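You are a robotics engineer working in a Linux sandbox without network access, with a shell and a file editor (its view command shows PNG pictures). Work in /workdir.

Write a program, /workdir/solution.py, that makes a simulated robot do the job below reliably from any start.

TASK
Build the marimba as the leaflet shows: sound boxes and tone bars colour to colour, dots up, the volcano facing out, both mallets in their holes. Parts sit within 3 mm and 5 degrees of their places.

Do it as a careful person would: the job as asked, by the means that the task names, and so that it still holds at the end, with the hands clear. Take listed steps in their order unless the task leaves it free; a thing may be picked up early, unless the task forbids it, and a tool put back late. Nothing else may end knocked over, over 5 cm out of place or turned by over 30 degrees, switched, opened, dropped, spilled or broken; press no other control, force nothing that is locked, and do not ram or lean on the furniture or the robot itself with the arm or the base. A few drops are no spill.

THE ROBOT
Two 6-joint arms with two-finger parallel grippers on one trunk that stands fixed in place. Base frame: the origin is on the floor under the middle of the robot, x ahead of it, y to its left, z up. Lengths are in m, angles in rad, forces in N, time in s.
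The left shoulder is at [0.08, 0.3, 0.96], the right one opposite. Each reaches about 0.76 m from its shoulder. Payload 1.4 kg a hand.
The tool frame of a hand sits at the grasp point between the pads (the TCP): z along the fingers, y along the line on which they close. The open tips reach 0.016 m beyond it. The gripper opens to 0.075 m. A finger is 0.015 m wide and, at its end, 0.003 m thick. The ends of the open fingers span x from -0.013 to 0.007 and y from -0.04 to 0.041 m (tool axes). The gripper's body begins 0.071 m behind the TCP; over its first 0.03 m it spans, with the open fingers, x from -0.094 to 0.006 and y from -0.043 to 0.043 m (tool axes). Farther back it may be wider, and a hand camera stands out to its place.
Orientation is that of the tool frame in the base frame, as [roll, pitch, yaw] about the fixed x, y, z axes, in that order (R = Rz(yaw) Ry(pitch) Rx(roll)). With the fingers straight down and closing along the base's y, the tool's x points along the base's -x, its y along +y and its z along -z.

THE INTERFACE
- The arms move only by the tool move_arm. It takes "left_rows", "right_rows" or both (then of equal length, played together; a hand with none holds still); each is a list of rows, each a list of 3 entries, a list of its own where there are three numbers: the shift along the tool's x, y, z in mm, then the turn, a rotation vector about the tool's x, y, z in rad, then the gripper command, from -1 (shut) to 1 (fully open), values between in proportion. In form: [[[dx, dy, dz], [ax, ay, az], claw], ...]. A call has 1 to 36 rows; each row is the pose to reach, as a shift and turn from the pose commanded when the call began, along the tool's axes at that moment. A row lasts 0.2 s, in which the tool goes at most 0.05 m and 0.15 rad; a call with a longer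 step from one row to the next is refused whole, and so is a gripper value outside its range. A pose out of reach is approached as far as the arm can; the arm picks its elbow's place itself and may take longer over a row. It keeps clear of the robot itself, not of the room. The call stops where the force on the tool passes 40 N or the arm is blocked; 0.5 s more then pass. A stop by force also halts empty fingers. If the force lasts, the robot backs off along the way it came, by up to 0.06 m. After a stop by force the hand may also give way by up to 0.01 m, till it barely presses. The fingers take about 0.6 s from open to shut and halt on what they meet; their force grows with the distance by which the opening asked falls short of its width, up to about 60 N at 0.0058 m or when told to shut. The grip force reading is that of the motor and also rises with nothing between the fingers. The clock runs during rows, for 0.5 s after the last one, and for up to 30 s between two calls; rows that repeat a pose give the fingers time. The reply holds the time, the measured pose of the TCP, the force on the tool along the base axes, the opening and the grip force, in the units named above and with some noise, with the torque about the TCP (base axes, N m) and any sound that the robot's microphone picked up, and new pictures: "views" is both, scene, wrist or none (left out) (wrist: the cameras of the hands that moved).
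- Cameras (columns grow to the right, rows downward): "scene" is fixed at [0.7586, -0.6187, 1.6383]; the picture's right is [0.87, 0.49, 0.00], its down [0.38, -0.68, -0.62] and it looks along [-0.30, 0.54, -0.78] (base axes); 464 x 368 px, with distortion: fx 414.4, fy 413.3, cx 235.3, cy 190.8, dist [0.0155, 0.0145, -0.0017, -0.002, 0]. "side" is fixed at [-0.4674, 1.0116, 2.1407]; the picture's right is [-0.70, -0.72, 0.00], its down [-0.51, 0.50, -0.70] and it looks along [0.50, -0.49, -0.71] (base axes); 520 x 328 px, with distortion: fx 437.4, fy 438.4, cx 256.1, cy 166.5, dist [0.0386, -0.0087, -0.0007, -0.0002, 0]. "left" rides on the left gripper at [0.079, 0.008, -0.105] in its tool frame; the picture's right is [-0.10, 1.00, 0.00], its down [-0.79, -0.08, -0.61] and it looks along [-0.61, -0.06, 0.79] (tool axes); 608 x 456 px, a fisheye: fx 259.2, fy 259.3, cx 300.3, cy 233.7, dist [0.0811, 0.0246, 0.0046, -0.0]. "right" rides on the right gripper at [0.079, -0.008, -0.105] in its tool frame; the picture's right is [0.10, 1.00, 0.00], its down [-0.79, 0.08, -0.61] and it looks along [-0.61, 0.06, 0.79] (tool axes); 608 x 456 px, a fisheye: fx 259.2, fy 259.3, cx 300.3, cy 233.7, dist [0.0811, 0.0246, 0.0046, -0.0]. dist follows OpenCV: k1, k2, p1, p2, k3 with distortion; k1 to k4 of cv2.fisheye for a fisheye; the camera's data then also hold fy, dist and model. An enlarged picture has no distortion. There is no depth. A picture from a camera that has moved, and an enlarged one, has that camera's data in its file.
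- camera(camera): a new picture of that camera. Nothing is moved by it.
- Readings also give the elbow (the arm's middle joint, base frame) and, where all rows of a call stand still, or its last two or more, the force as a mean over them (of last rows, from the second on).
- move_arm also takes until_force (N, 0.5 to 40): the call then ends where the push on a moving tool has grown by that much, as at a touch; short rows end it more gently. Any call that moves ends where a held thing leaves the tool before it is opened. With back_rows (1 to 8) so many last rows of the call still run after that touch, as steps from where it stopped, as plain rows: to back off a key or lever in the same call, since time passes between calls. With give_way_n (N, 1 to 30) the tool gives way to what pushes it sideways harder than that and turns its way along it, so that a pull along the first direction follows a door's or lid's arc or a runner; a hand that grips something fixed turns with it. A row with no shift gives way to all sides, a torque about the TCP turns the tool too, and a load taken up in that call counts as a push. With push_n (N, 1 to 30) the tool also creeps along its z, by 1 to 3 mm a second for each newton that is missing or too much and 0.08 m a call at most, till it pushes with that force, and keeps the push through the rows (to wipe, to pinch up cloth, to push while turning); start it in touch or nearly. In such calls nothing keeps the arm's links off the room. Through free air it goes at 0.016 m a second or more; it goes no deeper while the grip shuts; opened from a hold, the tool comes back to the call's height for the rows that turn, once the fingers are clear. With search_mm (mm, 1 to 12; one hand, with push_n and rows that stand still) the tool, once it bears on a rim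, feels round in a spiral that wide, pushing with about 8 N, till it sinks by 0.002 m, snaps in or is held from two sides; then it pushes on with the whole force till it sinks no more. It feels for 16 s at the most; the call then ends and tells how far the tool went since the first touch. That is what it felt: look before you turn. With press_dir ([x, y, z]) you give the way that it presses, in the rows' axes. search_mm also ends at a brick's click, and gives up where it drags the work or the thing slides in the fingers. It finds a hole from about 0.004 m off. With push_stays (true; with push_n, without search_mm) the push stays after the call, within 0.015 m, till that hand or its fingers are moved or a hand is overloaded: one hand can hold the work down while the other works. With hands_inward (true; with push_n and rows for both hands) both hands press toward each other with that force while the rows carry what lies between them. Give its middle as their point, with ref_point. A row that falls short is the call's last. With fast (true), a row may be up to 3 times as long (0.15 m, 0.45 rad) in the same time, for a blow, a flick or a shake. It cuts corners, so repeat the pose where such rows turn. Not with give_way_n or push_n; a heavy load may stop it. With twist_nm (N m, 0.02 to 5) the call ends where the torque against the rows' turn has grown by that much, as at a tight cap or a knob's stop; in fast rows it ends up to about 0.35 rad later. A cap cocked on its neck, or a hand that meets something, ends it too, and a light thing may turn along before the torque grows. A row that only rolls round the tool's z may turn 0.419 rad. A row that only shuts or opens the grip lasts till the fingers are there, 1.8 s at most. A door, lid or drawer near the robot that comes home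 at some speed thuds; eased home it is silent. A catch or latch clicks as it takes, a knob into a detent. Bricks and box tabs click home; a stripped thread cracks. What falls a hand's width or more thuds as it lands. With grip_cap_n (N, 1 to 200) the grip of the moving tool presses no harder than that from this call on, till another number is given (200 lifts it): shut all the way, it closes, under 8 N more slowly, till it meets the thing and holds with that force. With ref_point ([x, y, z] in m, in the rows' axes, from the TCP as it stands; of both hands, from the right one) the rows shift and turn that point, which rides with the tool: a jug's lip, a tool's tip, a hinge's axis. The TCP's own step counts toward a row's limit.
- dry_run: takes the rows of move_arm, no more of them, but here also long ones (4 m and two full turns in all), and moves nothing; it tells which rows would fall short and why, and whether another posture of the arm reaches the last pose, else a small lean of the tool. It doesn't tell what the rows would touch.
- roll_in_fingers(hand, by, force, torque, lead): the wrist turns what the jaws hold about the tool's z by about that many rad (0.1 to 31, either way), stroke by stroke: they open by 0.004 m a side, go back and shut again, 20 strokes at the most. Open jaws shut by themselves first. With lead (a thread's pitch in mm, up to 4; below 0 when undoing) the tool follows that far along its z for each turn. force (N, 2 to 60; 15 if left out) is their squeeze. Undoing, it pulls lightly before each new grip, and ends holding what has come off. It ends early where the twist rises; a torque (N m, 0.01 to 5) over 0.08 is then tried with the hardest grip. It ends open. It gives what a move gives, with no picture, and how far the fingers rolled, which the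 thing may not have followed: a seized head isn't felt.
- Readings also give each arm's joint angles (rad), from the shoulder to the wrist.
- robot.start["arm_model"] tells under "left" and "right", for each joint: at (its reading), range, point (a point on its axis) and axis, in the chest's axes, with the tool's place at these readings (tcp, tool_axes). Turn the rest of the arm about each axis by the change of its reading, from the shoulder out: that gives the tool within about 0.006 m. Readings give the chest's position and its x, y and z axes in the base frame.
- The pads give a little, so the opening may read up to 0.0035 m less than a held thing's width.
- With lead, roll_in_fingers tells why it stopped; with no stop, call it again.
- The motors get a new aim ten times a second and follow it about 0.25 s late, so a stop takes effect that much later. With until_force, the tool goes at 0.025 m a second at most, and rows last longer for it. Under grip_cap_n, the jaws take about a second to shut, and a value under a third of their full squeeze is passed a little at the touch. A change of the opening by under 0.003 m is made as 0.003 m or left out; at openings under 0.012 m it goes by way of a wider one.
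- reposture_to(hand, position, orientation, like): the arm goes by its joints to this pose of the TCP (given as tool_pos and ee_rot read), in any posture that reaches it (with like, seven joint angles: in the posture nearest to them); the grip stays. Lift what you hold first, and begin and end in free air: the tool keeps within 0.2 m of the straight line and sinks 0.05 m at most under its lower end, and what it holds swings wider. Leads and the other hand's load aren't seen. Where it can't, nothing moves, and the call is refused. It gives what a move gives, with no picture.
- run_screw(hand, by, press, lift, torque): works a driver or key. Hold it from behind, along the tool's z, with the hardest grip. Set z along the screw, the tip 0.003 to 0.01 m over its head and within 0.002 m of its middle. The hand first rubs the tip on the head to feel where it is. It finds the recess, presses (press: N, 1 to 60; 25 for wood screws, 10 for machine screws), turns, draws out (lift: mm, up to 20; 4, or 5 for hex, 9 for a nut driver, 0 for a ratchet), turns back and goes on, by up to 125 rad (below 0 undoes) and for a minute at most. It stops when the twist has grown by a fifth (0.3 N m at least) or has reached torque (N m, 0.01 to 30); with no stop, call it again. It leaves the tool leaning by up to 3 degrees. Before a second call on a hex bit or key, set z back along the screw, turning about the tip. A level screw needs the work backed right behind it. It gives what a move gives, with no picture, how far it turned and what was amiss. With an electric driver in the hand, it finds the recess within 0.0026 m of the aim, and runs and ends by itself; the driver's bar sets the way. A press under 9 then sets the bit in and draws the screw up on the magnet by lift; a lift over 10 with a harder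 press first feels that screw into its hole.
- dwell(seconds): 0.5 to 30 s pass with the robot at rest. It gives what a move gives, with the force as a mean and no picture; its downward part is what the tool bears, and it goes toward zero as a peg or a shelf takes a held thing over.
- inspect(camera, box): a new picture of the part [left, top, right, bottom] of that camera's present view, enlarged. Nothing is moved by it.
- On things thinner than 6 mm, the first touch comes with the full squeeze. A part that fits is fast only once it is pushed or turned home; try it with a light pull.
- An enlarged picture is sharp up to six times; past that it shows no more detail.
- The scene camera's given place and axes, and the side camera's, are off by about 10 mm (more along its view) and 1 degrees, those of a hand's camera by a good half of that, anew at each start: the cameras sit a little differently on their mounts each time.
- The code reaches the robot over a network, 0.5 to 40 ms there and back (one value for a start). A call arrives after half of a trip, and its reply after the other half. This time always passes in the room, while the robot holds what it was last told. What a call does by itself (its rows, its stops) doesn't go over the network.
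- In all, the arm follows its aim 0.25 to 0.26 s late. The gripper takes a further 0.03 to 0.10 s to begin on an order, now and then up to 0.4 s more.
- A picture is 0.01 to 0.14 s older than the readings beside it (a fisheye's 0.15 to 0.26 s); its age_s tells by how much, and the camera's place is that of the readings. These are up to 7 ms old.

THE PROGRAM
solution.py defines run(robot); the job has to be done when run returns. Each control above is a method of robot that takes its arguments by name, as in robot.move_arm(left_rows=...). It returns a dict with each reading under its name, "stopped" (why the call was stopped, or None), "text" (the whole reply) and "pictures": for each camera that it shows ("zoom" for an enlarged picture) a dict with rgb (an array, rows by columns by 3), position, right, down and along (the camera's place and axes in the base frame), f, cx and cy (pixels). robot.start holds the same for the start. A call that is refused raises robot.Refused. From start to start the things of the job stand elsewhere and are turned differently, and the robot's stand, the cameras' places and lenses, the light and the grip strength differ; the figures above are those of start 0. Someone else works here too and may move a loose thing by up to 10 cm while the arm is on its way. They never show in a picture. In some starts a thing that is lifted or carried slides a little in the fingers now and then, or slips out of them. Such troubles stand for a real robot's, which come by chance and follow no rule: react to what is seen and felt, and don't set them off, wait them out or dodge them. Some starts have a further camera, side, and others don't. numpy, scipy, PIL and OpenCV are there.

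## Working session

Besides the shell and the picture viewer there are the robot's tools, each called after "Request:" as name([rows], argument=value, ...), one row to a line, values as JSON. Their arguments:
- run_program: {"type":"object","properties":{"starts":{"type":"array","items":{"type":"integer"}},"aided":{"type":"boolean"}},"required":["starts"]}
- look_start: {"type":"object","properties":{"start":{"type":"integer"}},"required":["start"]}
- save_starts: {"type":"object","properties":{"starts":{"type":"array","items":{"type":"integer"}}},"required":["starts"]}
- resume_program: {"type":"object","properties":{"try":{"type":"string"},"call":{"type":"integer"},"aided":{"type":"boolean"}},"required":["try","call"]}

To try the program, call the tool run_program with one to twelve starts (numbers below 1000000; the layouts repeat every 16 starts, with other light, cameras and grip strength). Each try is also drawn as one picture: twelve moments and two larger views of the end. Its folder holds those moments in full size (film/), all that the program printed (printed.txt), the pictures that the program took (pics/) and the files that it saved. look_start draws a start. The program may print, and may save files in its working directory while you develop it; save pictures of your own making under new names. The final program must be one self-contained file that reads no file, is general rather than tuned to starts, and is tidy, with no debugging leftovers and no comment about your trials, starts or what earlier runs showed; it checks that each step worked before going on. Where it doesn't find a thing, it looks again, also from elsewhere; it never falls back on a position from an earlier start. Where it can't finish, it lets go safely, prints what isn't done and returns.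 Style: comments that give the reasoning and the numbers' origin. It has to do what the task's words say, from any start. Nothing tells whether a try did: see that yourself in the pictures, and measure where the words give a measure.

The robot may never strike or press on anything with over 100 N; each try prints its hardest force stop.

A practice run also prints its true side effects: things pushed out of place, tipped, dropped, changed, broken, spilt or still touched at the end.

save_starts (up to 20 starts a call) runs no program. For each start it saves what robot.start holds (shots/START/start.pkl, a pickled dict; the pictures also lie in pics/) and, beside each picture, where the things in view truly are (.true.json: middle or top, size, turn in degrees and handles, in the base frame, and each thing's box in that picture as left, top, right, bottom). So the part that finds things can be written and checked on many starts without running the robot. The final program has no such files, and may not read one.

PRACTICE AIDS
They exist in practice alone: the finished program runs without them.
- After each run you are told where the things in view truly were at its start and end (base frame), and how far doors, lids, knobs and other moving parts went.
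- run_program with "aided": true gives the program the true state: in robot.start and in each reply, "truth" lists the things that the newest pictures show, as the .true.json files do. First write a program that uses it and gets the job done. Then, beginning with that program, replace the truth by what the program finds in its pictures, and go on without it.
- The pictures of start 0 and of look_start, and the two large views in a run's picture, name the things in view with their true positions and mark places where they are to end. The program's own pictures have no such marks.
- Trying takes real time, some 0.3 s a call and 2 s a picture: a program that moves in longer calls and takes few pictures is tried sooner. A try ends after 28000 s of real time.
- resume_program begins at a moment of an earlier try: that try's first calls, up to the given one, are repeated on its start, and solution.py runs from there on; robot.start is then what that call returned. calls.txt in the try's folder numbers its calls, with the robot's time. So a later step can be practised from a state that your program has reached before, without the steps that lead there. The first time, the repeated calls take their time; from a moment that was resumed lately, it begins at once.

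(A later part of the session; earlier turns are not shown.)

```bash
cd /workdir; cat src/j_nudge.py; cat dev/kinsim.py
```

```text
# ======================================================================================
# Nudging: what the fingers can't get round is first dragged, pushed or raked to where they can
# ======================================================================================

# Attitudes of the tool against the arm's plane: leaning outward, leaning sideways, and rolled.
STANCES = np.array([ry(-out) @ rx(aside) @ rz(roll) @ FINGERS_DOWN for out, aside, roll in
                    DEG * grid((-20, 0, 15, 28, 38, 46, 53, 60, 67), (0, -18, 18, -36, 36), (0, -45, 45, -85, 85, -108, 108))])
SHUT_TIPS = MM * grid((-4.6, 6), (-3, 3), [FINGER_TIP])
STROKES = MM * np.array([16, 26, 38, 52, 68, 86, 106, 128])
# A press (N) that stands out from the joints' friction, and the share of a drag that a bar and other things follow.
PRESS, BAR_FOLLOWS, OTHER_FOLLOWS = 5, 0.5, 0.8
# A push starts this far off the side, and is made longer by that and by what the hand stays behind.
STAND_OFF, PUSH_SLACK = 5 * MM, 8 * MM

# The tool's pose at the start, the touched point in the thing's axes, its move, and the thing's pose after that.
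Nudge = collections.namedtuple("Nudge", "arm tool point move press follows end")
# What nudging a thing is for. Of many poses of it, `rough` gives the prices (infinite where they are no good)
# and `lure` how far they are from good ones; `exact` gives the price of the pose that it is supposed to have.
Aim = collections.namedtuple("Aim", "rough exact lure")


def touches(group):
    """Free points along the top and side faces of the first of some things, in its own axes, with
    their normals. The frame is too heavy to be dragged by its top."""
    found, thing, shape = [], group[0], group[0].shape
    top, blocks = carry(thing.T, shape.hull)[:, 2].max(), shape.blocks[:2 if thing.name in PARTS else None]
    for block in blocks[np.ptp(blocks, axis=1).max(1) > 0.025].reshape(-1, 2, 2, 2, 3):
        for face in (block[0], block[1], block[:, 0], block[:, 1], block[:, :, 0], block[:, :, 1]):
            middle, spans = face.mean((0, 1)), [(face[1] - face[0]).mean(0) / 2, (face[:, 1] - face[:, 0]).mean(0) / 2]
            normal = unit(np.cross(*spans))
            normal *= np.sign(normal @ (middle - block.mean((0, 1, 2))))
            long = max(spans, key=lambda span: norm(thing.T[:2, :3] @ span))
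            count = np.searchsorted([0.024, 0.12, 0.22], norm(thing.T[:2, :3] @ long))
            for share in np.arange(-count, count + 1) / max(count, 1):
                point, rise = middle + share * (long - 0.009 * unit(long)), thing.T[2, :3] @ normal
                height = spot(thing.T, point)[2]
                if abs(rise) < 0.3 and height > TABLE_TOP + 5 * MM or shape is not FRAME and rise > 0.8 and height > top - 0.025:
                    found.append((point, normal))
    return [(point, normal) for point, normal in found
            if trace(spot(thing.T, point + 0.04 * normal), -(thing.T[:3, :3] @ normal)[None], group)[0][0] > 0.038]


def towed(thing, T, point, ways, lengths):
    """The poses (ways, lengths) of a thing whose point is moved in straight lines. It swings in behind
    that point like a trailer: at the rate at which the rubbing of all its underside is least."""
    hitch, outline = spot(T, point), carry(T, thing.shape.hull)[:, :2]
    lever = (spot(T, thing.shape.middle) - hitch) * [1, 1, 0]
    rate = norm(lever) / (lever @ lever + norm(outline - (hitch + lever)[:2]).max() ** 2)
    before = np.arctan2(np.cross(-ways, lever)[:, 2], -ways @ lever)[:, None]
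    turn = 2 * np.arctan(np.tan(before / 2) * np.exp(-rate * lengths)) - before
    return pose(rz(turn), hitch + ways[:, None] * lengths[:, None]) @ shift(-hitch) @ T


class Nudges:
    """A best-first search for strokes that bring a thing, and the things that ride on it, to a good pose.
    `loads` names the arms that may be used, each with the mallet that it rakes with or None for its shut fingers."""

    def __init__(self, world, thing, loads):
        self.world, self.thing, self.loads, group = world, thing, loads, world.group(thing)
        self.blocks = blocks_at(solid(group), inv(self.thing.T))
        self.spaces = [world.space(arm, group, HOME) for arm in loads]
        self.touches = touches(group)
        # Loose parts on the table may be shoved along, at a price, unless they lie near its edge.
        self.edge = world["table"].T[0, 3]
        others = [thing for thing in world.scene if thing not in group and not world.holder(thing)]
        loose = [thing for thing in others if thing.name in PARTS and thing.centre[2] < TABLE_TOP + 0.03
                 and thing.centre[0] > self.edge + 0.07]
        self.firm, self.loose = solid([thing for thing in others if thing not in loose]), solid(loose + [world["trunk"]])

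    def stances(self, space, T, point, normal):
        """The best few poses of the tool for touching a point, with their prices."""
        arm, load, place, side = space.arm, self.loads[space.arm], spot(T, point), T[:3, :3] @ normal * [1, 1, 0]
        R = rz(np.arctan2(place[1] + 0.3 * arm.side, place[0] - 0.06)) @ STANCES
        tips = (carry(load[1], load[0].hull) if load else SHUT_TIPS) @ np.swapaxes(R, 1, 2)
        lowest = tips[..., 2].min(1, keepdims=True)
        weights = np.exp((lowest - tips[..., 2]) / (2 * MM))
        tools = pose(R, place - np.c_[np.einsum("nk,nkc->nc", weights, tips[..., :2]) / weights.sum(1)[:, None], lowest])
        own, tools = blocks_at(self.blocks, T), tools[arm.solve(tools)[1] > -0.2]
        if norm(side) > 0.8:
            # The tip starts so far off the side that what is above it clears the thing's top edge.
            gaps = np.arange(STAND_OFF, 0.05, 0.003)
            trials = (shift(np.outer(gaps, side))[:, None] @ tools).reshape(-1, 4, 4)
            front = blocks_at(load[0].blocks, trials @ load[1]) if load else hand_blocks(trials, 0.0)[:, :8]
            clear = (clearance(front, own, STAND_OFF) > 0.7 * STAND_OFF).reshape(len(gaps), -1)
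            tools = trials.reshape(len(gaps), -1, 4, 4)[clear.argmax(0), np.arange(len(tools))][clear.any(0)]
        elif load:
            tools = tools[:0]
        q, margin = arm.solve(shift(np.outer([3 * MM, 30 * MM], UP))[:, None] @ tools)
        good = margin.min(0) > 0.02
        tools, q, margin = tools[good], q[:, good], margin[0, good]
        room = np.minimum(self.room(space, q[0], own), self.room(space, q[1]))
        prices = np.where(room > 0, tightness(room / 2) + strain(q[0], margin) + 0.7 * (1 + tools[:, 2, 2]), np.inf)
        chosen = assorted(tools, prices, 3)
        return tools[chosen], prices[chosen]

    def room(self, space, q, also=None):
        load = self.loads[space.arm]
        room = space.room(q, np.ptp(load[0].hull[:, 0]) if load else 0.0, 2 * ROOMY, also)
        return np.minimum(room, space.load_room(q, load)) if load and len(q) else room

    def strokes(self, T):
        """Every stroke that can be made with the thing at this pose, and its price."""
        at_first = [clearance(blocks_at(self.blocks, T[None]), blocks, MM)[0] for blocks in (self.firm, self.loose)]
        centre = spot(T, self.thing.shape.middle)
        nearest, farthest = min(centre[0], self.edge + 0.02), max(shoulder_distance(centre), 0.6 if self.thing.name in PARTS else 1)
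        for point, normal in self.touches:
            stances = [(space, *self.stances(space, T, point, normal)) for space in self.spaces]
            if not any(len(tools) for _, tools, _ in stances):
                continue
            inward = -T[:3, :3] @ normal
            pushes = abs(inward[2]) < 0.6
            angles = (np.arctan2(inward[1], inward[0]) + np.array([0, -20, 20]) * DEG if pushes
                      else heading(self.world["rack" if "rack" in self.world.things else "frame"].T) + np.arange(16) * np.pi / 8)
            ways, follows = rz(angles)[..., 0], 1 if pushes else BAR_FOLLOWS if self.thing.shape in BARS else OTHER_FOLLOWS
            ends = towed(self.thing, T, point, ways, follows * STROKES)
            firm, loose = (np.maximum(min(first, 0) - clearance(blocks_at(self.blocks, ends.reshape(-1, 4, 4)), blocks, MM), 0)
                           .reshape(ends.shape[:2]) for first, blocks in zip(at_first, (self.firm, self.loose)))
            # A pushed thing may stray by 15 degrees, a dragged one by 5, and even so it has to stay on the table.
            fine = (firm < 2.5 * MM) & (spot(ends, self.thing.shape.middle)[..., 0] - (0.27 if pushes else 0.09) * STROKES > nearest)
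            if pushes:
                fine &= (ends[..., :3, :3] @ -normal * ways[:, None]).sum(-1) > np.cos(35 * DEG)
            else:
                below = spot(T, point) + ways[:, None] * (STROKES[:, None] + 4 * MM) - 4 * MM * UP
                below = np.einsum("wkij,wkj->wki", inv(ends)[..., :3, :3], below - ends[..., :3, 3])
                fine &= self.thing.shape.depth_inside(below.reshape(-1, 3)).reshape(fine.shape) > 0
            fine = np.logical_and.accumulate(fine, 1)
            # Moving a thing outward is dear where it could end beyond all reach.
            outward = np.maximum(shoulder_distance(spot(ends, self.thing.shape.middle)) - farthest, 0)
            price = 1 + 0.3 * pushes + STROKES / 0.15 + np.cumsum(np.minimum(loose / 0.01, 1), 1) * 0.6 + outward / 0.005
            for space, tools, prices in stances:
                for tool, own_price in zip(tools, prices):
                    q, margin = space.arm.solve(shift(ways[:, None] * (STROKES[:, None] + pushes * PUSH_SLACK) + 3 * MM * UP) @ tool)
                    good, room = np.logical_and.accumulate(fine & (margin > 0.01), 1), np.zeros(fine.shape)
                    room[good] = self.room(space, q[good])
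                    room = np.minimum.accumulate(room, 1)
                    for way, k in zip(*np.nonzero(room > 0)):
                        yield (price[way, k] + own_price + tightness(room[way, k]) / 2,
                               Nudge(space.arm, tool, point, ways[way] * STROKES[k], 0 if pushes else PRESS, follows, ends[way, k]))

    def marks(self, poses):
        """Coordinates in which poses lie about as far apart as their points do."""
        turn = (poses @ inv(self.thing.T))[..., :2, 0]
        return np.concatenate([spot(poses, self.thing.shape.middle)[..., :2], 0.8 * self.thing.shape.radius * turn], -1)

    def first(self, aim, rounds):
        """The price of the cheapest series of strokes, and the first of them. If no good pose is found,
        a series that gets well toward one will do, at a guessed price; failing that there is no stroke."""
        poses, spent, firsts, opened, checked = self.thing.T[None], np.zeros(1), [None], [], set()
        prices, lures, marks = np.full(1, np.inf), aim.lure(poses), self.marks(poses)
        cells, best = {tuple(np.round(marks[0] / 0.009))}, (np.inf, None)
        for _ in range(rounds):
            tried = (norm(marks[:, None] - marks[opened]) < 0.022).any(1)
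            promise = np.where(tried | (spent + 2 > best[0]), np.inf, spent + lures / 0.04)
            if np.isinf(promise.min()):
                break
            k, fresh = promise.argmin(), []
            opened.append(k)
            strokes = list(self.strokes(poses[k]))
            tools = inv(poses[k]) @ np.reshape([nudge.tool for _, nudge in strokes], (-1, 4, 4))
            costs = spent[k] + np.array([price for price, _ in strokes]) + (k == 0) * self.world.shunning(self.thing, tools)
            for j in np.argsort(costs):
                cell = tuple(np.round(self.marks(strokes[j][1].end) / 0.009))
                fresh += [] if cell in cells else [j]
                cells.add(cell)
            if not fresh:
                continue
            ends = np.array([strokes[j][1].end for j in fresh])
            firsts += [firsts[k] or strokes[j][1] for j in fresh]
            poses, spent, marks = np.concatenate([poses, ends]), np.append(spent, costs[fresh]), np.vstack([marks, self.marks(ends)])
            prices, lures = np.append(prices, aim.rough(ends)), np.append(lures, aim.lure(ends))
            for _ in range(5):
                # A stroke never ends quite as planned, so a pose is worth less if those round it are no good.
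                good = np.nonzero(np.isfinite(prices))[0]
                apart = norm(marks[good, None] - marks)
                weights = np.exp(-0.5 * (apart / (0.006 + 0.15 * apart[:, :1])) ** 2)
                totals = spent[good] + 1.5 * prices[good] + 6 * (weights * (prices > prices[good, None] + 2)).sum(1) / weights.sum(1)
                if not len(good) or good[totals.argmin()] in checked:
                    best = (totals.min(), firsts[good[totals.argmin()]]) if len(good) else best
                    break
                j = good[totals.argmin()]
                with self.world.supposing(self.thing, poses[j]):
                    exact = aim.exact()
                alike = (apart[totals.argmin()] < 0.012) & ~np.isin(np.arange(len(prices)), list(checked))
                prices[alike] += max(exact - prices[j], 0)
                checked.add(j)
                best = min(best, (totals.min() + 1.5 * exact, firsts[j]), key=lambda entry: entry[0])
        TRACE('search', self.thing.name, len(opened), len(poses), round(best[0], 1), round(lures[0], 3), round(lures.min(), 3))
        guesses = np.where(lures < lures[0] - 0.025, 20 + spent / 3 + 14 * lures / (lures[0] + 1e-9), np.inf)
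        return best if best[1] else (guesses.min(), firsts[guesses.argmin()])


def nudge(world, thing, plan):
    """Come down on the thing or beside it, make the stroke, and find it again."""
    TRACE('do', 'nudge', thing, plan)
    arm, planned = plan.arm, thing.T
    world.attempt = thing, inv(planned) @ plan.tool

    def tip():
        return arm.hold[:3, 3] if arm.held else SHUT_TIPS.mean(0)

    touch = spot(plan.tool, tip()) - spot(planned, plan.point)
    world.park(world.other(arm))
    world.travel(arm, arm.solve(shift(0.03 * UP) @ plan.tool)[0], None if arm.held else 0.0)
    world.look(arm, [thing] + [arm.held] * bool(arm.held), thing.centre)
    tool = shift(spot(thing.T, plan.point) + touch - spot(plan.tool, tip())) @ plan.tool
    if max(thing.away_from(planned), gap(tool, plan.tool)[0]) > 10 * MM:
        raise Setback(f"the {thing.name} isn't quite where it was")
    arm.glide(shift(HOVER * UP) @ tool)
    arm.settle(tool, tip()[None], 2 * MM, UP)
    arm.glide(tool)
    slack, before = 0 if plan.press else PUSH_SLACK, thing.T
    world.suspects.add(thing.name)
    went = arm.haul(plan.move + slack * unit(plan.move), plan.press)
    world.slide(thing, towed(thing, before, plan.point, unit(went[None]), plan.follows * np.array([max(norm(went) - slack, 0)]))[0, 0])
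    arm.glide(shift(0.03 * UP - slack * unit(went)) @ arm.tool)
    world.track(thing, [world.picture(arm.name, PAST_FINGERS)] + world.close_ups(thing.centre, thing.shape.radius + 0.06),
                norm(went) / 3 + 0.01)
    world.look(arm, [thing], thing.centre)
    TRACE('nudged', thing, before, plan.end)
    if thing.away_from(before) < 0.3 * norm(carry(plan.end, thing.shape.hull) - carry(planned, thing.shape.hull)).max():
        raise Setback(f"the {thing.name} hardly moved")


def grasp_prices(world, lead, shape, poses, slacks, without=()):
    """A function that tells, for poses of `lead`, the price of the best grasp on a part that goes along
    with it from one of `poses`. Only some of the grasps are tried that the things in between leave free."""
    grasps, group = grasps_of(shape).leaning(LEANS[:3]), world.group(lead)
    tools = (poses[:, None] @ (grasps.T @ grasps.lean)).reshape(-1, 4, 4)
    steep = np.nonzero(tools[:, 2, 2] < (0.1 if lead.shape is FRAME else -0.4))[0]
    tools, grasps = tools[steep], grasps[steep % len(grasps)]
    blocks = hand_blocks(tools, grasps.width + slacks[0])
    room = (blocks[..., 2].min(-1) - TABLE_TOP - PADS[:HAND_BLOCKS]).min(-1)
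    around = [thing for thing in group if thing.shape is not shape]
    if around:
        room[room > 0] = clearance(blocks[room > 0], solid(around), ROOMY, PADS[:HAND_BLOCKS])
    chosen = assorted(tools, np.where(room > 0, grasps.cost + tightness(room), np.inf), 110)
    grasps = Grasps(inv(lead.T) @ tools[chosen], grasps.width[chosen], (grasps.cost + bool(around) * tightness(room))[chosen])
    spaces = [world.space(arm, group + list(without), HOME) for arm in world.arms.values()]

    def prices(leads):
        least = np.full(len(leads), np.inf)
        for stops in (Stops(space, shape, leads, grasps, slacks[[0, 2]]) for space in spaces):
            np.minimum.at(least, stops.place, stops.cost)
        return least

    return prices


def hindrance_prices(world, lead, thing):
    """A function that tells, for poses of `lead`, the price of the best grasp on another thing that stays put."""
    group, blocks, costs = world.group(lead), [], []
    for arm in world.arms.values():
        stops = Stops(world.space(arm, group + [thing], HOME), thing.shape, thing.T[None],
                      grasps_of(thing.shape).leaning(LEANS), TAKING_SLACKS[:2])
        tools = stops.poses @ stops.grasps.T @ stops.grasps.lean
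        hands = hand_blocks(tools, stops.opening)
        chosen = assorted(tools, stops.cost - clearance(hands, solid(group), ROOMY, PADS[:HAND_BLOCKS]) / 0.02, 20)
        blocks, costs = blocks + list(hands[chosen]), costs + list(stops.cost[chosen])

    def prices(leads):
        rooms = [clearance(blocks_at(hand, lead.T @ inv(leads)), solid(group), 2 * ROOMY, PADS[:HAND_BLOCKS]) for hand in blocks]
        return np.min([np.where(room > 0, cost + tightness(room / 2), np.inf) for room, cost in zip(rooms, costs)]
                      + [np.full(len(leads), np.inf)], 0)

    return prices


def shoulder_distance(points):
    return np.hypot(points[..., 0] - 0.06, np.abs(points[..., 1]) - 0.3)


def no_lure(poses):
    return np.zeros(len(poses))


def out_of_line(lead, thing):
    """A function that tells, for poses of `lead`, how far it reaches into the lane from the nearer shoulder to a thing."""
    way = unit((thing.centre - (0.06, np.copysign(0.3, thing.centre[1]), 0)) * [1, 1, 0])
    lane = blocks_at(cuboid((-0.25, 0), (-0.1, 0.1), (0, 0.2))[None], pose(rz(np.arctan2(way[1], way[0])), thing.centre))
    return lambda poses: -clearance(blocks_at(lead.shape.blocks, poses), lane, 0)


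def ways_to_the_open(world, lead):
    """A function that tells, for poses of a thing, how far it has to go, round what else is there,
    to open table that fingers pointing down can reach (0.53 m from a shoulder)."""
    step, group = 0.015, world.group(lead)
    xs, ys = (np.arange(low - 0.05, high + 0.05, step) for low, high in WORK_AREA.T)
    cells, others = grid(xs, ys, [TABLE_TOP]), [thing for thing in world.scene if thing not in group and not world.holder(thing)]
    posts = blocks_at(MM * cuboid((-1, 1), (-1, 1), (0, 200))[None], shift(cells))
    room, firm = (np.minimum(clearance(posts, solid(things), 0.07), cells[:, 0] - world["table"].T[0, 3])
                  for things in (others, [thing for thing in others if thing.name not in PARTS]))
    slowness = (1 + 2 * (room < 0.03) + 2 * (firm < 0.035) + 30 * (firm < 0.012)).reshape(len(xs), -1)
    far = np.where((firm > 0.06) & (room > 0.04) & (shoulder_distance(cells) < 0.53), 0.0, 9).reshape(slowness.shape)
    for _ in range(len(ys)):
        far = np.min([np.roll(far, tuple(way.astype(int)), (0, 1)) + step * norm(way) * slowness for way in grid(*[(-1, 0, 1)] * 2)], 0)
    return lambda poses: map_coordinates(far, ((spot(poses, lead.shape.middle) - cells[0])[:, :2] / step).T, order=1, mode="nearest")
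"offline run of the job's logic with a perfect robot and no pictures"
from d2 import *
import traceback,re
V=os.environ.get('V');L=lib.__dict__;OUT=[];T0=time.time();ROWS=[0]
def tr(kind,*A):
    if kind=='do':
        what,t,p=A;n=t.name.replace(' box','B').replace(' bar','b').replace(' mallet','M')
        if what=='take': OUT.append(f'| {n} {p.start.arm.name[0].upper()}{p.cost:.1f}')
        elif what=='held': OUT.append('lay' if not p else 'H' if p.meetings else f'p{p.cost:.1f}')
        elif what=='rake':
            if not OUT[-1].startswith(('| '+n,'| ASIDE')): OUT.append(f'| RAKE {n} {p.arm.name[0].upper()}{p.cost:.1f}')
        elif what=='back': OUT.append('| BACK')
        elif what=='aside': OUT.append(f'| ASIDE {n}')
        else: OUT.append(f'| {"drag" if p.press else "push"}{"*" if p.arm.held else ""} {n} {p.arm.name[0].upper()}({p.move[0]*1000:.0f},{p.move[1]*1000:.0f})')
    elif kind=='options': OUT.append(str(A[0]).replace('np.float64','').replace('(','').replace(')','').replace(' ',''))
    elif kind=='search' and V=='2' and (A[1]>4 or not np.isfinite(A[3])): OUT.append(f'<{A[0]} {A[1]} {A[3]} {A[4]}>{A[5]}>')
L['TRACE']=tr
def follow(s,path,opening=None,rest=1,force=0):
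    ROWS[0]+=len(path)+3.5;s.lash=np.zeros(6);m=path[-1]
    for _ in range(3): m=path[-1]-s.give(m,s.lash,s.errors)
    s.motors=m
    if opening is not None and not s.held: s.width=s.opening=float(opening)
    s.carry_along()
def grip(s,o): s.opening=s.width=o if o else s.want-1.5*MM
def haul(s,move,press): s.follow([s.solve(shift(move)@s.tool)[0]]);return move
Arm.follow=follow;Arm.grip=grip;Arm.haul=haul;Arm.settle=lambda s,goal,*a,**k:(s.follow([s.solve(goal)[0]]) if len(a)<3 else 0,0)[1]
_close=close_on
def close(w,arm,t,stop): arm.want=stop.grasp.width[0];_close(w,arm,t,stop)
L['close_on']=close
RNG=[None];NOISE=float(os.environ.get('NOISE',0))
_nudge=nudge
def noisy(w,t,plan):
    T0=t.T;_nudge(w,t,plan);g=w.group(t);rng=RNG[0];others=[o for o in w.scene if o not in g and not w.holder(o) and o.shape is not TABLE]
    loose=[o for o in others if o.name in PARTS and o.centre[2]<.77];firm=solid([o for o in others if o not in loose]);went=(t.centre-spot(T0,t.shape.middle))
    if NOISE:
        T1=t.T;own=blocks_at(solid(g),inv(T1));c1=clearance(blocks_at(own,T1[None]),firm,MM)[0];L_=norm(plan.move)*plan.follows
        for k in range(30):
            T=blend(T0,T1,rng.uniform(.35,1.2) if plan.press else rng.uniform(.75,1.05));c=spot(T,t.shape.middle)
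            T=pose(rz(rng.normal()*.2*L_/t.shape.radius),c+np.append(rng.normal(0,(.05 if plan.press else .12)*L_,2),0))@shift(-c)@T
            if clearance(blocks_at(own,T[None]),firm,MM)[0]>min(c1,0)-MM: w.slide(t,T);break
    for o in loose:
        d=unit((o.centre-t.centre)*[1,1,0]) if t.name in PARTS else unit(went*[1,1,0]);n=0
        while distance(o,t,MM)<-1.5*MM and n<80 and abs(o.centre[2]-t.centre[2])<(.008 if t.shape in BOXES and o.shape in BOXES else 1): o.T=shift(2*MM*d)@o.T;n+=1
    if t.centre[0]<w['table'].T[0,3]-.005: OUT.append('FELL')
L['nudge']=noisy
def look(s,arm,wanted=(),close_up=None): s.suspects.clear();return []
World.look=look;World.track=lambda *a:0;World.picture=lambda *a:0;World.close_ups=lambda *a:[]
def simulate(s):
    global T0
    RNG[0]=np.random.default_rng(int(NOISE));N=[0];HIST=[];OUT.clear();ROWS[0]=0;T0=time.time();w,_=restore(s,False);job=Job(w.robot);job.world=w
    for a in w.arms.values(): a.follow([HOME],.075)
    bad=0
    for k in range(110):
        if V and OUT[N[0]:]: print(f'{time.time()-T0:.0f}s',*OUT[N[0]:],flush=True);N[0]=len(OUT)
        HIST.append({n:t.T for n,t in w.things.items()});pickle.dump(HIST,open(f'/tmp/hist{s}.pkl','wb'))
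        try:
            w.attempt=None
            if not job.step(): break
        except Setback as e:
            OUT.append(f'!!{e}');bad+=1
            if w.attempt: w.failures.append(w.attempt)
            if bad>4 or "can't be reached" in str(e): break
        except Exception: traceback.print_exc();break
    print(f'L{s} seated {len(w.seated)} {time.time()-T0:.0f}s sim {ROWS[0]*.2:.0f}s',re.sub(r'\| \w+ [LR][0-3]\.. (H )?p[01]\.. ?','.',' '.join(OUT)),flush=True);pickle.dump({n:t.T for n,t in w.things.items()},open(f'/tmp/end{s}.pkl','wb'));return job
if __name__=='__main__':
    for s in map(int,sys.argv[1:]): simulate(s)
```

```bash
cd /workdir; cat src/i_hands.py; cat src/g_world.py
```

```text
# ======================================================================================
# What the hands do: take a part, and put it somewhere
# ======================================================================================

# How much wider than a part the jaws may be to take it, and to let it go.
TAKING_SLACKS, LEAVING_SLACKS = MM * np.array([5, 8, 12, 18]), MM * np.array([4, 6, 9, 12])
FINGERTIPS = MM * np.array([[0, -15, 9], [0, 15, 9]])
EMPTY_JAWS = 3 * MM        # the thinnest parts are 8 mm, and the pads give by up to 3.5 mm
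HOVER, LEANS = 6 * MM, np.array([0, -0.15, 0.15, -0.3, 0.3])


def tool_of(stop):
    return stop.pose @ stop.grasp.T[0] @ stop.grasp.lean[0]


def along(way, distance):
    return shift(way.direction * distance)


def stops_to_take(world, arm, thing, grasps, other=None):
    space = world.space(arm, [thing], other)
    return Stops(space, thing.shape, thing.T[None], grasps, TAKING_SLACKS, lifts=not world.holder(thing))


def take(world, thing, stop):
    TRACE('do', 'rake', thing, stop)
    world.park(world.other(stop.arm))
    stop = reach_round(world, thing, stop)
    stop.arm.glide(along(stop.loaded_way, stop.loaded_way.length) @ tool_of(stop), 0.012)
    check_hold(world, stop.arm)


def reach_round(world, thing, stop):
    """Come in by the stop's way, looking afresh at each halt, and close the jaws."""
    arm, way, world.attempt = stop.arm, stop.empty_way, (thing, stop.grasp.T[0])
    world.travel(arm, arm.solve(along(way, way.length) @ tool_of(stop))[0], stop.opening)
    world.look(arm, [thing])
    planned, stop = stop, stops_to_take(world, arm, thing, stop.grasp).best()
    if not stop or thing.away_from(planned.pose) > 15 * MM:
        world.attempt = None
        raise Setback(f"from close by the {thing.name} lies otherwise")
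    if stop.empty_way.direction @ way.direction < 0.99:
        world.travel(arm, arm.solve(along(stop.empty_way, stop.empty_way.length) @ tool_of(stop))[0], stop.opening)
    way = stop.empty_way
    top, hover = along(way, way.length) @ tool_of(stop), along(way, min(way.narrow + HOVER, way.length))
    try:
        if gap(arm.tool, hover @ tool_of(stop))[0] > 15 * MM:
            arm.glide(hover @ tool_of(stop), opening=stop.opening)
            world.look(arm, [thing])
            stop = stop._replace(pose=thing.T)
        tool = tool_of(stop)
        here = along(way, (arm.tool - tool)[:3, 3] @ way.direction) @ tool
        arm.settle(here, FINGERTIPS, MM + stop.room / 4, way.direction)
        arm.glide(tool, opening=stop.opening)
        miss = arm.settle(tool, FINGERTIPS, 1.5 * MM, tries=2)
        TRACE('reached', arm, thing, stop, miss)
        if miss > 5 * MM:
            raise Setback(f"the fingers don't get round the {thing.name}")
        close_on(world, arm, thing, stop)
    except Setback:
        thing.doubt = 4 * MM
        arm.grip(stop.opening)
        arm.glide(top)
        raise
    return stop


def close_on(world, arm, thing, stop):
    """The pads bring the part into line, so it can differ from the plan only in their plane.
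    They give a little, and a part that has yet to turn into line reads wider."""
    width, leaning = stop.grasp.width[0], gap(np.eye(4), stop.grasp.lean[0])[1]
    off = twist_between(np.eye(4), inv(arm.tool) @ tool_of(stop)) * [1, 0, 1, 0, 1, 0]
    arm.grip(0)
    TRACE('closed', arm, thing, width)
    if not -4 * MM < arm.width - width < 2.5 * MM + 0.03 * leaning:
        raise Setback(f"the jaws don't hold the {thing.name} as planned")
    world.other(arm).held = None if world.holder(thing) else world.other(arm).held
    arm.held, arm.hold, thing.doubt = thing, twist_pose(off) @ inv(stop.grasp.T[0]), 2 * MM
    arm.carry_along()
    world.seated.discard(thing.name)


def check_hold(world, arm, also=(), close_up=None):
    if arm.width < EMPTY_JAWS:
        raise Setback(f"the {arm.held.name} slipped out of the fingers")
    world.look(arm, [arm.held, *also], close_up)


def present_grasp(arm):
    return Grasps(inv(arm.hold)[None], [arm.width + 1.5 * MM], [0.0])


Berth = collections.namedtuple("Berth", "base poses drops prices entry")


def seat_of(world, name):
    """Where a part may be let go, in the frame's axes: at its seat or so little above that it only slides home.
    `entry` is how far above the seat it enters what guides it."""
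    turns = np.array([0, np.pi])
    if name in BOX_NAMES:
        entry, drops = box_length(BOX_NAMES.index(name)) - 20, np.array([3, 8, 15, 24, 34])
    elif name in BAR_NAMES:
        entry, drops = PIN_TOP - RAIL, np.array([2, 6, 10])
    elif name in MALLET_NAMES:
        entry, drops, turns = DECK - MALLET_FOOT, np.array([4, 16, 30]), np.arange(0, 360, 20) * DEG
    else:
        entry, drops, turns = DECK - SILL, np.array([3, 12, 24]), np.zeros(1)
    drop, turn = grid(drops * MM, turns).T
    return Berth(world["frame"], shift(np.outer(drop, UP)) @ SEATS[name] @ pose(rz(turn)), drop, drop / 0.02, entry * MM)


def hole_in_rack(world, mallet):
    """The berth for a mallet that has served as a rake: the end of the rack that is farther from the other one."""
    rack, others = world["rack"], [thing.centre for thing in world.scene if thing.shape is MALLET and thing is not mallet]
    hole = max(RACK_HOLES, key=lambda hole: sum(norm(spot(rack.T, hole[:3, 3]) - other) for other in others))
    drop, turn = grid([4 * MM, 14 * MM], np.arange(0, 360, 20) * DEG).T
    return Berth(rack, shift(np.outer(drop, UP)) @ hole @ pose(rz(turn)), drop, drop / 0.02, RACK.high[2] - hole[2, 3])


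def stops_to_put(world, arm, thing, berth, grasps, other=None):
    space = world.space(arm, [thing], other)
    return Stops(space, thing.shape, berth.base.T @ berth.poses, grasps, LEAVING_SLACKS, berth.prices)


def put(world, arm, berth):
    """Bring the held part over its berth, line it up by sight, lower it and let go."""
    thing, base, world.attempt = arm.held, berth.base, (arm.held, inv(arm.hold))
    world.park(world.other(arm))

    def plan():
        stop = stops_to_put(world, arm, thing, berth, present_grasp(arm)).best()
        if not stop:
            raise Setback(f"the {thing.name} can't be put in as it lies in the hand")
        chosen = np.abs(base.T @ berth.poses - stop.pose).sum((1, 2)).argmin()
        return stop, berth.poses[chosen], berth.entry - berth.drops[chosen]

    def tool_over(height):
        return shift(height * UP) @ base.T @ goal @ inv(arm.hold)

    stop, goal, entry = plan()
    world.travel(arm, arm.solve(tool_over(stop.loaded_way.length))[0])
    check_hold(world, arm, [base])
    stop, goal, entry = plan()
    if gap(arm.tool, tool_over(stop.loaded_way.length))[0] > 20 * MM:
        world.travel(arm, arm.solve(tool_over(stop.loaded_way.length))[0])
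    corners = carry(goal, thing.shape.hull)
    foot = thing.shape.hull[corners[:, 2] < corners[:, 2].min() + 0.5 * MM]
    foot = foot.mean(0) + 0.6 * (foot - foot.mean(0))
    for attempt in range(4):
        arm.glide(tool_over(entry + HOVER + 2 * MM))
        # The last stretch is made by the shoulder alone, since joints that start together don't keep step.
        for _ in range(3):
            check_hold(world, arm, [base], spot(thing.T, foot.mean(0)))
            touching = arm.solve(tool_over(entry))[0]
            stroke = np.eye(6)[1] * HOVER / norm(spot(thing.T, foot.mean(0))[:2] - (0.08, -0.3 * arm.side))
            ready, before = arm.tool_at(touching - stroke), arm.tool
            miss = arm.settle(ready, carry(arm.hold, foot), 0.4 * MM, unit((tool_over(entry) - ready)[:3, 3]))
            TRACE('lined', arm, thing, miss, gap(arm.tool, before)[0])
            if gap(arm.tool, before)[0] < 1.5 * MM:
                break
        down = arm.q + np.eye(6)[1] * (touching[1] - arm.q[1]) + stroke * min(entry / HOVER, 1.3)
        arm.follow(np.linspace(arm.q, down, 4)[1:])
        TRACE('stroke', arm, thing, down - arm.q)
        arm.glide(tool_over(0))
        check_hold(world, arm, [base], thing.centre)
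        off = carry(inv(base.T) @ thing.T, foot) - carry(goal, foot)
        TRACE('lowered', arm, thing, off)
        if off[:, 2].max() < min(entry / 2, 12 * MM) and norm(off[:, :2]).max() < 5 * MM:
            break
    else:
        arm.glide(tool_over(stop.loaded_way.length))
        raise Setback(f"the {thing.name} won't go in")
    arm.grip(stop.opening)
    arm.held, thing.T, thing.doubt, base.doubt = None, shift(-(berth.entry - entry) * UP) @ base.T @ goal, 2 * MM, MM
    arm.glide(along(stop.empty_way, stop.empty_way.length) @ arm.tool, 0.01)
    world.look(arm, [thing, base], thing.centre)
    TRACE('put', thing, base.T @ SEATS[thing.name])
    if world.is_home(thing.name):
        world.seated.add(thing.name)
    elif base.shape is FRAME:
        raise Setback(f"the {thing.name} hasn't gone home")


def lay_down(world, arm):
    """Lay the held part where the table is clear and it is easy to take again, a bar with its dot up."""
    thing, shape, grasp, space = arm.held, arm.held.shape, present_grasp(arm), world.space(arm, other=HOME)
    world.park(world.other(arm))
    lying = np.array([Rotation.align_vectors([-UP], [side])[0].as_matrix() for side in shape.sides])
    places = grid(np.arange(space.edge + 0.09, 0.62, 0.03), -arm.side * np.arange(0, 0.58, 0.03), [0])
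    poses = pose((rz(np.arange(12) * 30 * DEG)[:, None] @ lying).reshape(-1, 3, 3), places[:, None]).reshape(-1, 4, 4)
    poses = poses @ shift(-shape.middle)
    poses[:, 2, 3] += TABLE_TOP - carry(poses, shape.hull)[..., 2].min(1)
    poses = poses[arm.solve(shift(0.02 * UP) @ poses @ grasp.T)[1] > 0]
    room, (x, y, _) = clearance(blocks_at(shape.blocks, poses), space.fixed, 0.05), spot(poses, shape.middle).T
    prices = 5 * (1 - room / 0.05) ** 2 + np.hypot(x - 0.4, np.abs(y) - 0.4) / 0.2 + (shape in BARS) * 2 * (1 - poses[:, 2, 2])
    for drop in MM * np.array([2, 12, 25, 45]):
        stop = Stops(space, shape, shift(drop * UP) @ poses[room > 0.01], grasp, TAKING_SLACKS, prices[room > 0.01]).best()
        if stop:
            break
    else:
        raise Setback(f"there is no room to lay the {thing.name} down")
    world.travel(arm, arm.solve(along(stop.loaded_way, stop.loaded_way.length) @ tool_of(stop))[0])
    arm.glide(tool_of(stop))
    arm.grip(stop.opening)
    arm.held, thing.T, thing.doubt = None, shift(-drop * UP) @ stop.pose, 4 * MM + drop / 4
    arm.glide(along(stop.empty_way, stop.empty_way.length) @ arm.tool, 0.01)
    world.look(arm, [thing], thing.centre)


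# ---- from hand to hand

Meeting = collections.namedtuple("Meeting", "giver q grasp cost")


@functools.cache
def offers(side):
    """Poses of the tool that an arm holds with ease in the space over the table that both arms reach."""
    rng, count = np.random.default_rng(0), 60000
    T = pose(Rotation.random(count, rng).as_matrix(), rng.uniform((0.25, -0.14, 0.88), (0.5, 0.14, 1.1), (count, 3)))
    q = joints_for(side, T)
    return T[(np.minimum(q - LOWEST, HIGHEST - q).min(-1) > 0.1) & (T[:, 2, 2] < 0)]


def crowding(grasp, others):
    """A price for how near two hands, their jaws a little open, come to each other on one part."""
    room = clearance(hand_blocks(others.T, others.width + 14 * MM), hand_blocks(grasp.T[0], grasp.width[0] + 10 * MM),
                     0.016, PADS[:HAND_BLOCKS])
    return np.where(room > 4 * MM, 2 * (1 - room / 0.016) ** 2, np.inf)


def meeting(world, giver, thing, given, taken):
    """Where an arm can hold out a part so that the other can take it, and both can draw back; low, in case it drops."""
    arms, tools = (giver, world.other(giver)), offers(giver.side)
    tools = np.array([tools, tools @ inv(given.T[0]) @ taken.T[0]])
    tools = tools[:, (arms[1].solve(tools[1])[1] > 0.04) & (tools[1, :, 2, 2] < 0.05)]
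    solved = [arm.solve(np.array([own, own @ shift((0, 0, -0.05)), shift(0.025 * UP) @ own])) for arm, own in zip(arms, tools)]
    cost = (tools[0, :, 2, 3] - 0.88) / 0.2 + sum(np.where(margin.min(0) > 0.03, strain(q, margin).mean(0), np.inf) for q, margin in solved)
    order = np.argsort(cost)[:min(np.isfinite(cost).sum(), 60)]
    if not len(order):
        return None
    (q, p), widths = (q[:2, order] for q, _ in solved), (given.width[0] + 10 * MM, taken.width[0] + 14 * MM)
    spaces = [world.space(arm, [thing], HOME) for arm in arms]
    room = [space.room(k, width, 0.03) for space, own, width in zip(spaces, (q, p), widths) for k in own]
    room.append(spaces[0].load_room(q[0], (thing.shape, inv(given.T[0]))) * 2)
    blocks = [arm_blocks(arm, own[0], width) for arm, own, width in zip(arms, (q, p), widths)]
    room += [clearance(own[:, HAND_BLOCKS:], other, 0.03, PADS[HAND_BLOCKS:]) for own, other in (blocks, blocks[::-1])]
    room = np.min(room, 0)
    cost = np.where(room > 0.012, cost[order] + (1 - room / 0.03) ** 2, np.inf)
    return Meeting(giver, q[0, cost.argmin()], taken, cost.min()) if np.isfinite(cost.min()) else None


def hand_over(world, plan):
    giver, taker, thing = plan.giver, world.other(plan.giver), plan.giver.held
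    world.attempt = thing, plan.grasp.T[0]
    world.park(taker)
    world.travel(giver, plan.q)
    check_hold(world, giver)
    stop, opening = stops_to_take(world, taker, thing, plan.grasp).best(), giver.width + 12 * MM
    if not stop:
        raise Setback(f"the {taker.name} hand can't get at the {thing.name}")
    thing.doubt = 3 * MM
    reach_round(world, thing, stop)
    giver.grip(opening)
    way = world.space(giver, [thing]).way_out(giver.tool, opening, also=solid([thing]))
    giver.glide(along(way, way.length) @ giver.tool if way else giver.tool @ shift((0, 0, -0.04)), 0.01)
    world.park(giver)
    check_hold(world, taker)
# ======================================================================================
# The world as the program knows it
# ======================================================================================

BAR_NAMES, BOX_NAMES = [f"{colour} bar" for colour in COLOURS], [f"{colour} box" for colour in COLOURS]
MALLET_NAMES = ["first mallet", "second mallet"]
# Each loose part with the paint that gives it away. The plainest colours come first, since a part
# that is found no longer misleads the search for the others.
PARTS = {names[k]: (shapes[k], COLOURS[k]) for names, shapes in ((BOX_NAMES, BOXES), (BAR_NAMES, BARS))
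         for k in (3, 4, 5, 6, 7, 2, 0, 1)}
PARTS.update({"panel": (PANEL, "pine"), **{name: (MALLET, "head") for name in MALLET_NAMES}})

# Where each part belongs, in the frame's axes. A collar rests on the deck and a bar on the rails.
SEATS = {name: seat(slot_x(k), 0, DECK + 20 - box_length(k) / 2) for k, name in enumerate(BOX_NAMES)}
SEATS["panel"] = seat(0, -81.3, SILL + 33.5)
SEATS.update({name: seat(slot_x(k), 0, RAIL + 7.7) for k, name in enumerate(BAR_NAMES)})
SEATS.update({name: seat(222, y, MALLET_FOOT) for name, y in zip(MALLET_NAMES, (32, -32))})
RACK_HOLES = [seat(x, 0, 8) for x in (-222, 222)]

# Joint angles, the same for either arm: out of the way at the side, and a round of outlooks that
< truncated lines 288-563 >
        points = grid(xs, np.arange(-0.55, 0.55, 0.01), [TABLE_TOP])
        votes = [evidence.read(chart, points.T, PAINT["table"], rivals=[PAINT["unknown"]])[:2] for chart in evidence.charts]
        line, gain = (np.concatenate(column) for column in zip(*votes))
        line = line * len(xs) // len(points)
        self["table"].T[0, 3] = xs[np.argmax(np.bincount(line, gain >= 0, len(xs)) > np.bincount(line, None, len(xs)) / 3)]
        facing_robot = np.arange(-135, -44, 7.5) * DEG
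        for name, shape, step, poses in (
                ("leaflet", LEAFLET, 0.015, flat_poses(np.arange(0.5, 0.95, 0.03), np.arange(-0.6, 0.6, 0.03), facing_robot)),
                ("rack", RACK, 0.01, flat_poses(np.arange(0.17, 0.6, 0.015), np.arange(-0.3, 0.3, 0.03), facing_robot))):
            evidence, thing = Evidence(views, self.scene), Thing(name, shape, None)
            if choose(thing, flat_guesses(evidence, shape, poses, 3, step), views, evidence, self.scene, True)[0] > 0:
                self.things[name] = thing

    def find_parts(self, names, views, places):
        """Seek loose parts, with more guesses each round for those that are still missing."""
        before = {name: [self.things.pop(name).T] for name in names if name in self.things}
        places = places[places[:, 0] > self["table"].T[0, 3]]
        if "leaflet" in self.things:
            places = places[LEAFLET.depth_inside(carry(inv(self["leaflet"].T), places)) < -0.02]
        for count in (2, 4, 8, 16) if before else (2, 4, 8):
            for name in [name for name in names if name not in self.things]:
                # A bar whose dot isn't found may lie on it.
                shape, paint = PARTS[name][0], PAINT["bar" if count == 16 and name in BAR_NAMES else PARTS[name][1]]
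                if name == "panel" and name not in before:
                    self.find_stand(views, places, count)
                evidence, thing = Evidence(views, self.scene), Thing(name, shape, None)
                guesses = before.get(name, []) + self.usual_poses(name) + loose_guesses(evidence, shape, paint, places, count)
                guesses = [thing.T for thing.T in guesses if evidence.lead(thing, paint) > -0.3]
                gain, agreement = choose(thing, guesses, views, evidence, self.scene)
                TRACE('part', count, name, gain, agreement, thing, guesses and evidence.lead(thing, paint))
                if gain > 0 and agreement > GOOD_MATCH - 0.02 * (min(count, 8) - 4) and evidence.lead(thing, paint) > 0:
                    self.things[name] = thing
        for name in names:
            if name in self.things:
                polish(self[name], views, self.scene)
        return [name for name in names if name not in self.things]

    def usual_poses(self, name):
        """A part may be in its seat, in the stand, or in one of the rack's slots or end holes."""
        poses = [self["frame"].T @ SEATS[name]]
        if name == "panel" and "stand" in self.things:
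            poses += [self["stand"].T @ IN_STAND, self["stand"].T @ IN_STAND @ HALF_TURN]
        if name in MALLET_NAMES and "rack" in self.things:
            poses += [self["rack"].T @ hole for hole in RACK_HOLES]
        if name in BOX_NAMES and "rack" in self.things:
            poses += [self["rack"].T @ seat(x, 0, 8 + box_length(BOX_NAMES.index(name)) / 2) for x in range(-175, 200, 50)]
        return poses

    def find_stand(self, views, places, count):
        """The stand is plain wood, so it is sought together with the panel in it."""
        scene = [thing for thing in self.scene if thing.name != "stand"]
        evidence, both = Evidence(views, scene), Thing("stand", STANDING_PANEL, None)
        places, guesses = places[np.abs(places[:, 2] - TABLE_TOP - 0.05) < 0.025], []
        for place in evidence.spots(PAINT["pine"], places, count // 2) + evidence.spots(PAINT["cream"], places, count):
            poses = flat_poses(*(place[:2, None] + np.arange(-0.06, 0.061, 0.008)), np.arange(0, 180, 10) * DEG)
            guesses += flat_guesses(evidence.near(place, 7), both.shape, poses, 1, 0.005)
        gain, agreement = choose(both, guesses + [T @ HALF_TURN for T in guesses], views, evidence, scene, True)
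        TRACE('part', count, 'stand', gain, agreement, both, 0)
        if gain > 0 and agreement > GOOD_MATCH:
            self.things["stand"] = Thing("stand", STAND, both.T)

    # ---- keeping track

    def leeway(self, thing, doubt, arm):
        """How a thing may have moved: in the plane of this arm's pads, flat on the table, or any way."""
        turn = doubt / min(thing.shape.radius, 0.15)
        if arm.held is thing:
            return Freedom([thing], thing.T @ inv(arm.hold) @ shift(PINCH), (doubt, 0.3 * MM, doubt), (0.008, turn, 0.008))
        level = lain_down(thing) if thing.name in PARTS else thing.T
        if level is not None and thing.away_from(level) < 0.1 * MM:
            return sliding(self.group(thing) if thing.name == "frame" else [thing], doubt, turn)
        return Freedom([thing], shift(thing.centre), doubt, turn)

    def look(self, arm, wanted=(), close_up=None):
        """A picture by an arm's camera (and close-ups of a place by the fixed ones) corrects the arm and all
        that it shows, together. What doesn't fit becomes a suspect; for a wanted thing that is a setback."""
        views = [self.picture(arm.name, PAST_FINGERS)] + ([] if close_up is None else self.close_ups(close_up))
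        eye, scene = self.freedom_of(views[0]), self.scene
        arm.carry_along()
        eye.members += [arm.held] if arm.held else []
        shown = [thing for thing in scene if thing.name not in ("table", "trunk", "leaflet")]
        counts = sum(np.bincount(Edges(view, shown, scene, 12).owner, minlength=len(scene)) for view in views)
        sought = [thing for thing in shown if thing in wanted
                  or counts[scene.index(thing)] > 8 and thing.name not in self.suspects]
        own = {thing: self.leeway(thing, thing.doubt, arm) for thing in sought if thing.name not in self.seated}
        freedoms = [eye, *own.values()] + [Freedom([view], shift(close_up), 1.2 * MM, 0.001) for view in views[1:]]
        if sought:
            fit_finely(views, sought, scene, freedoms, (8, 4), 400)
        for thing in (thing for thing in wanted if thing in own):
            agreement = match(views, thing, scene)[0]
            for doubt, enough in ((3 * MM, 0.75), (10 * MM, 0.55), (25 * MM, 0.4)):
                if agreement < enough and (doubt < 20 * MM or thing is arm.held):
                    before = [(member, member.T) for member in own[thing].members]
                    fit(views, [thing], scene, [self.leeway(thing, doubt, arm)])
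                    found = match(views, thing, scene)[0]
                    if found > agreement + 0.02 + 6 * doubt:
                        agreement = found
                    else:
                        for member, member.T in before:
                            pass
        if sought:
            covariance = fit_finely(views, sought, scene, freedoms, (4, 2), 400)
            scores = dict(zip(sought, matches(views, sought, scene)))
            if arm.held:
                arm.hold = inv(views[0].riders[2].T) @ arm.held.T
            if sum((score - 0.4) * count for thing, (score, count) in scores.items() if thing is not arm.held) > 0:
                arm.learn(eye.moved, covariance[:6, :6])
            for thing, (score, count) in scores.items():
                if thing.name not in self.seated and is_amiss(thing, score, count, views, scene, thing in wanted):
                    self.suspects.add(thing.name)
                elif count > 60:
                    self.suspects.discard(thing.name)
                    thing.doubt = max(thing.doubt / 2, 0.4 * MM if thing.name == "frame" else MM)
            arm.carry_along()
            TRACE('look', arm, views, sought, scores, eye, own, wanted)
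        for thing in wanted:
            if thing.name in self.suspects:
                raise Setback(f"the {thing.name} isn't where it should be")
        return views

    def track(self, thing, views, reach):
        """Find a thing again that has slid to within `reach` of where it is believed to be."""
        group = self.group(thing)
        scene, lead = [other for other in self.scene if other not in group], max(group, key=lambda member: member.shape.radius)
        offsets, before = np.linspace(-1, 1, 9 + 4 * int(reach / 0.05)), lead.T
        x, y, turn = grid(offsets * reach, offsets * reach, offsets * min(1.5 * reach / lead.shape.radius, 1)).T
        poses = pose(rz(turn), lead.centre + np.c_[x, y, 0 * x]) @ shift(-lead.centre) @ before
        evidence = Evidence(views, scene)
        choose(lead, [before] + flat_guesses(evidence, lead.shape, poses, 3, reach / len(offsets)), views, evidence, scene, True)
        for member in group:
            member.T, member.doubt = member.T if member is lead else lead.T @ inv(before) @ member.T, 3 * MM

    def lose(self, arm):
        """What has slipped out of a hand is taken to be on the table below it, until it is found."""
        thing, arm.held = arm.held, None
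        thing.T = shift((TABLE_TOP + 0.01 - thing.centre[2]) * UP) @ thing.T
        self.suspects.add(thing.name)

    def find_in_hand(self, arm):
        """Seek a part that has slid far in the fingers: it can only have moved in the plane of the pads."""
        thing, tool = arm.held, arm.tool
        views = [self.picture(arm.name, PAST_FINGERS)] + self.close_ups(tool[:3, 3], 0.2)
        scene = [other for other in self.scene if other is not thing]
        evidence, offsets = Evidence(views, scene), np.linspace(-0.03, 0.03, 11)
        x, z, turn = grid(offsets, offsets, np.arange(-90, 91, 6) * DEG).T
        poses = tool @ shift(PINCH) @ pose(ry(turn), np.c_[x, 0 * x, z]) @ shift(-PINCH) @ arm.hold
        found = []
        for thing.T in distinct(poses, evidence.score(thing.shape, poses, 100)[0], 4, thing.shape, 0.008):
            arm.hold = inv(tool) @ thing.T
            fit(views, [thing], self.scene, [self.leeway(thing, 5 * MM, arm)])
            found.append((match(views, thing, self.scene)[0], inv(tool) @ thing.T))
        agreement, arm.hold = max(found, key=lambda entry: entry[0])
        arm.carry_along()
        TRACE('in hand', thing.name, agreement)
        if agreement > GOOD_MATCH:
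            self.suspects.discard(thing.name)
        return agreement > GOOD_MATCH

    def outlooks_on(self, places):
        """The free arms' outlooks that show some places best, three for each place."""
        options, chosen = [(arm, q) for arm in self.arms.values() if not arm.held for q in OUTLOOKS], set()
        fixed = [thing for thing in self.scene if thing.name not in self.suspects]
        for place in places:
            points, worth = place + grid(*[(-0.06, -0.02, 0.02, 0.06)] * 2, [0]), []
            for arm, q in options:
                lens = arm.tool_at(q) @ arm.lens
                sight = points - lens[:3, 3]
                ahead = unit(sight) @ lens[:3, :3] @ unit((0, -0.3, 1)) > 0.8
                worth.append((ahead & (trace(lens[:3, 3], unit(sight), fixed)[0] > norm(sight) - 0.02)) @ (1 / norm(sight)))
            chosen |= set(np.argsort(worth)[-3:])
        return [options[k] for k in sorted(chosen)]

    def review(self, everywhere=False):
        """Look for the suspects from elsewhere: near where they were, or else all over the table."""
        names = [name for name in [*self.things, *PARTS] if name in self.suspects or name not in self.things]
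        names = [name for name in dict.fromkeys(names) if not self.holder(self.things.get(name, self))]
        everywhere |= any(name not in self.things for name in names)
        places = [] if everywhere else [self[name].centre for name in names]
        places = [place if place[2] < TABLE_TOP + 0.16 else np.append(place[:2], TABLE_TOP + 0.05) for place in places]
        for arm in self.arms.values():
            self.park(arm)
        views = ([view for camera in self.mounts for view in self.tiles(camera)] if everywhere
                 else [view for place in places for view in self.close_ups(place, 0.2)])
        options = [(arm, q) for arm in self.arms.values() if not arm.held for q in OUTLOOKS]
        for arm, q in options if everywhere else self.outlooks_on(places):
            self.park(self.other(arm))
            self.travel(arm, q, FULL_OPENING)
            views += self.look(arm)
        names += [name for name in self.suspects - set(names) if everywhere and not self.holder(self[name])]
        for name in names:
            if name not in PARTS:
                self.track(self[name], views, 0.11)
        self.seated -= set(names)
        near = [places_within(place[:2] - 0.17, place[:2] + 0.17) for place in places] or [places_within(*WORK_AREA)]
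        missing = self.find_parts([name for name in PARTS if name in names], views, np.vstack(near))
        self.suspects -= set(names)
        self.seated |= {name for name in names if name in PARTS and self.is_home(name)}
        TRACE('reviewed', names, 'everywhere' if everywhere else 'near', 'missing', missing)
        if missing and not everywhere:
            self.review(True)
        elif missing:
            raise Setback(f"the {missing[0]} isn't in sight")

    def all_home(self):
        """A last look at the marimba from several sides. A part that fits the pictures far better
        somewhere other than in its seat no longer counts as fitted."""
        frame, views = self["frame"], []
        for arm, q in self.outlooks_on(carry(frame.T, [(x, 0, RAIL * MM) for x in (-0.13, 0.13)])):
            self.park(self.other(arm))
            self.travel(arm, q, FULL_OPENING)
            views += self.look(arm, [frame])
        for name in list(self.seated):
            thing, before = self[name], self[name].T
            at_home = match(views, thing, self.scene)[0]
            agreement = polish(thing, views, self.scene)
            TRACE('final', name, round(at_home, 2), round(agreement, 2), self.is_home(name))
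            if self.is_home(name) or agreement < at_home + 0.15:
                thing.T = before
            else:
                self.seated.discard(name)
        return len(self.seated) == len(PARTS) and not self.suspects


def is_amiss(thing, agreement, count, views, scene, wanted):
    """Edges fade in shadow and gloss, so where they agree poorly the colours have a say. A part in its
    true place gains 1 to 4 in log odds, and one that is gone loses as much."""
    if count < (25 if wanted else 50) or agreement > GOOD_MATCH + 0.05:
        return False
    total, seen = Evidence(views, [other for other in scene if other is not thing]).score(thing.shape, thing.T[None], 600)[:, 0]
    TRACE('doubt', thing.name, agreement, count, total / (seen + 2))
    return agreement + 0.12 * total / (seen + 2) < (0.36 if wanted else 0.2)
```

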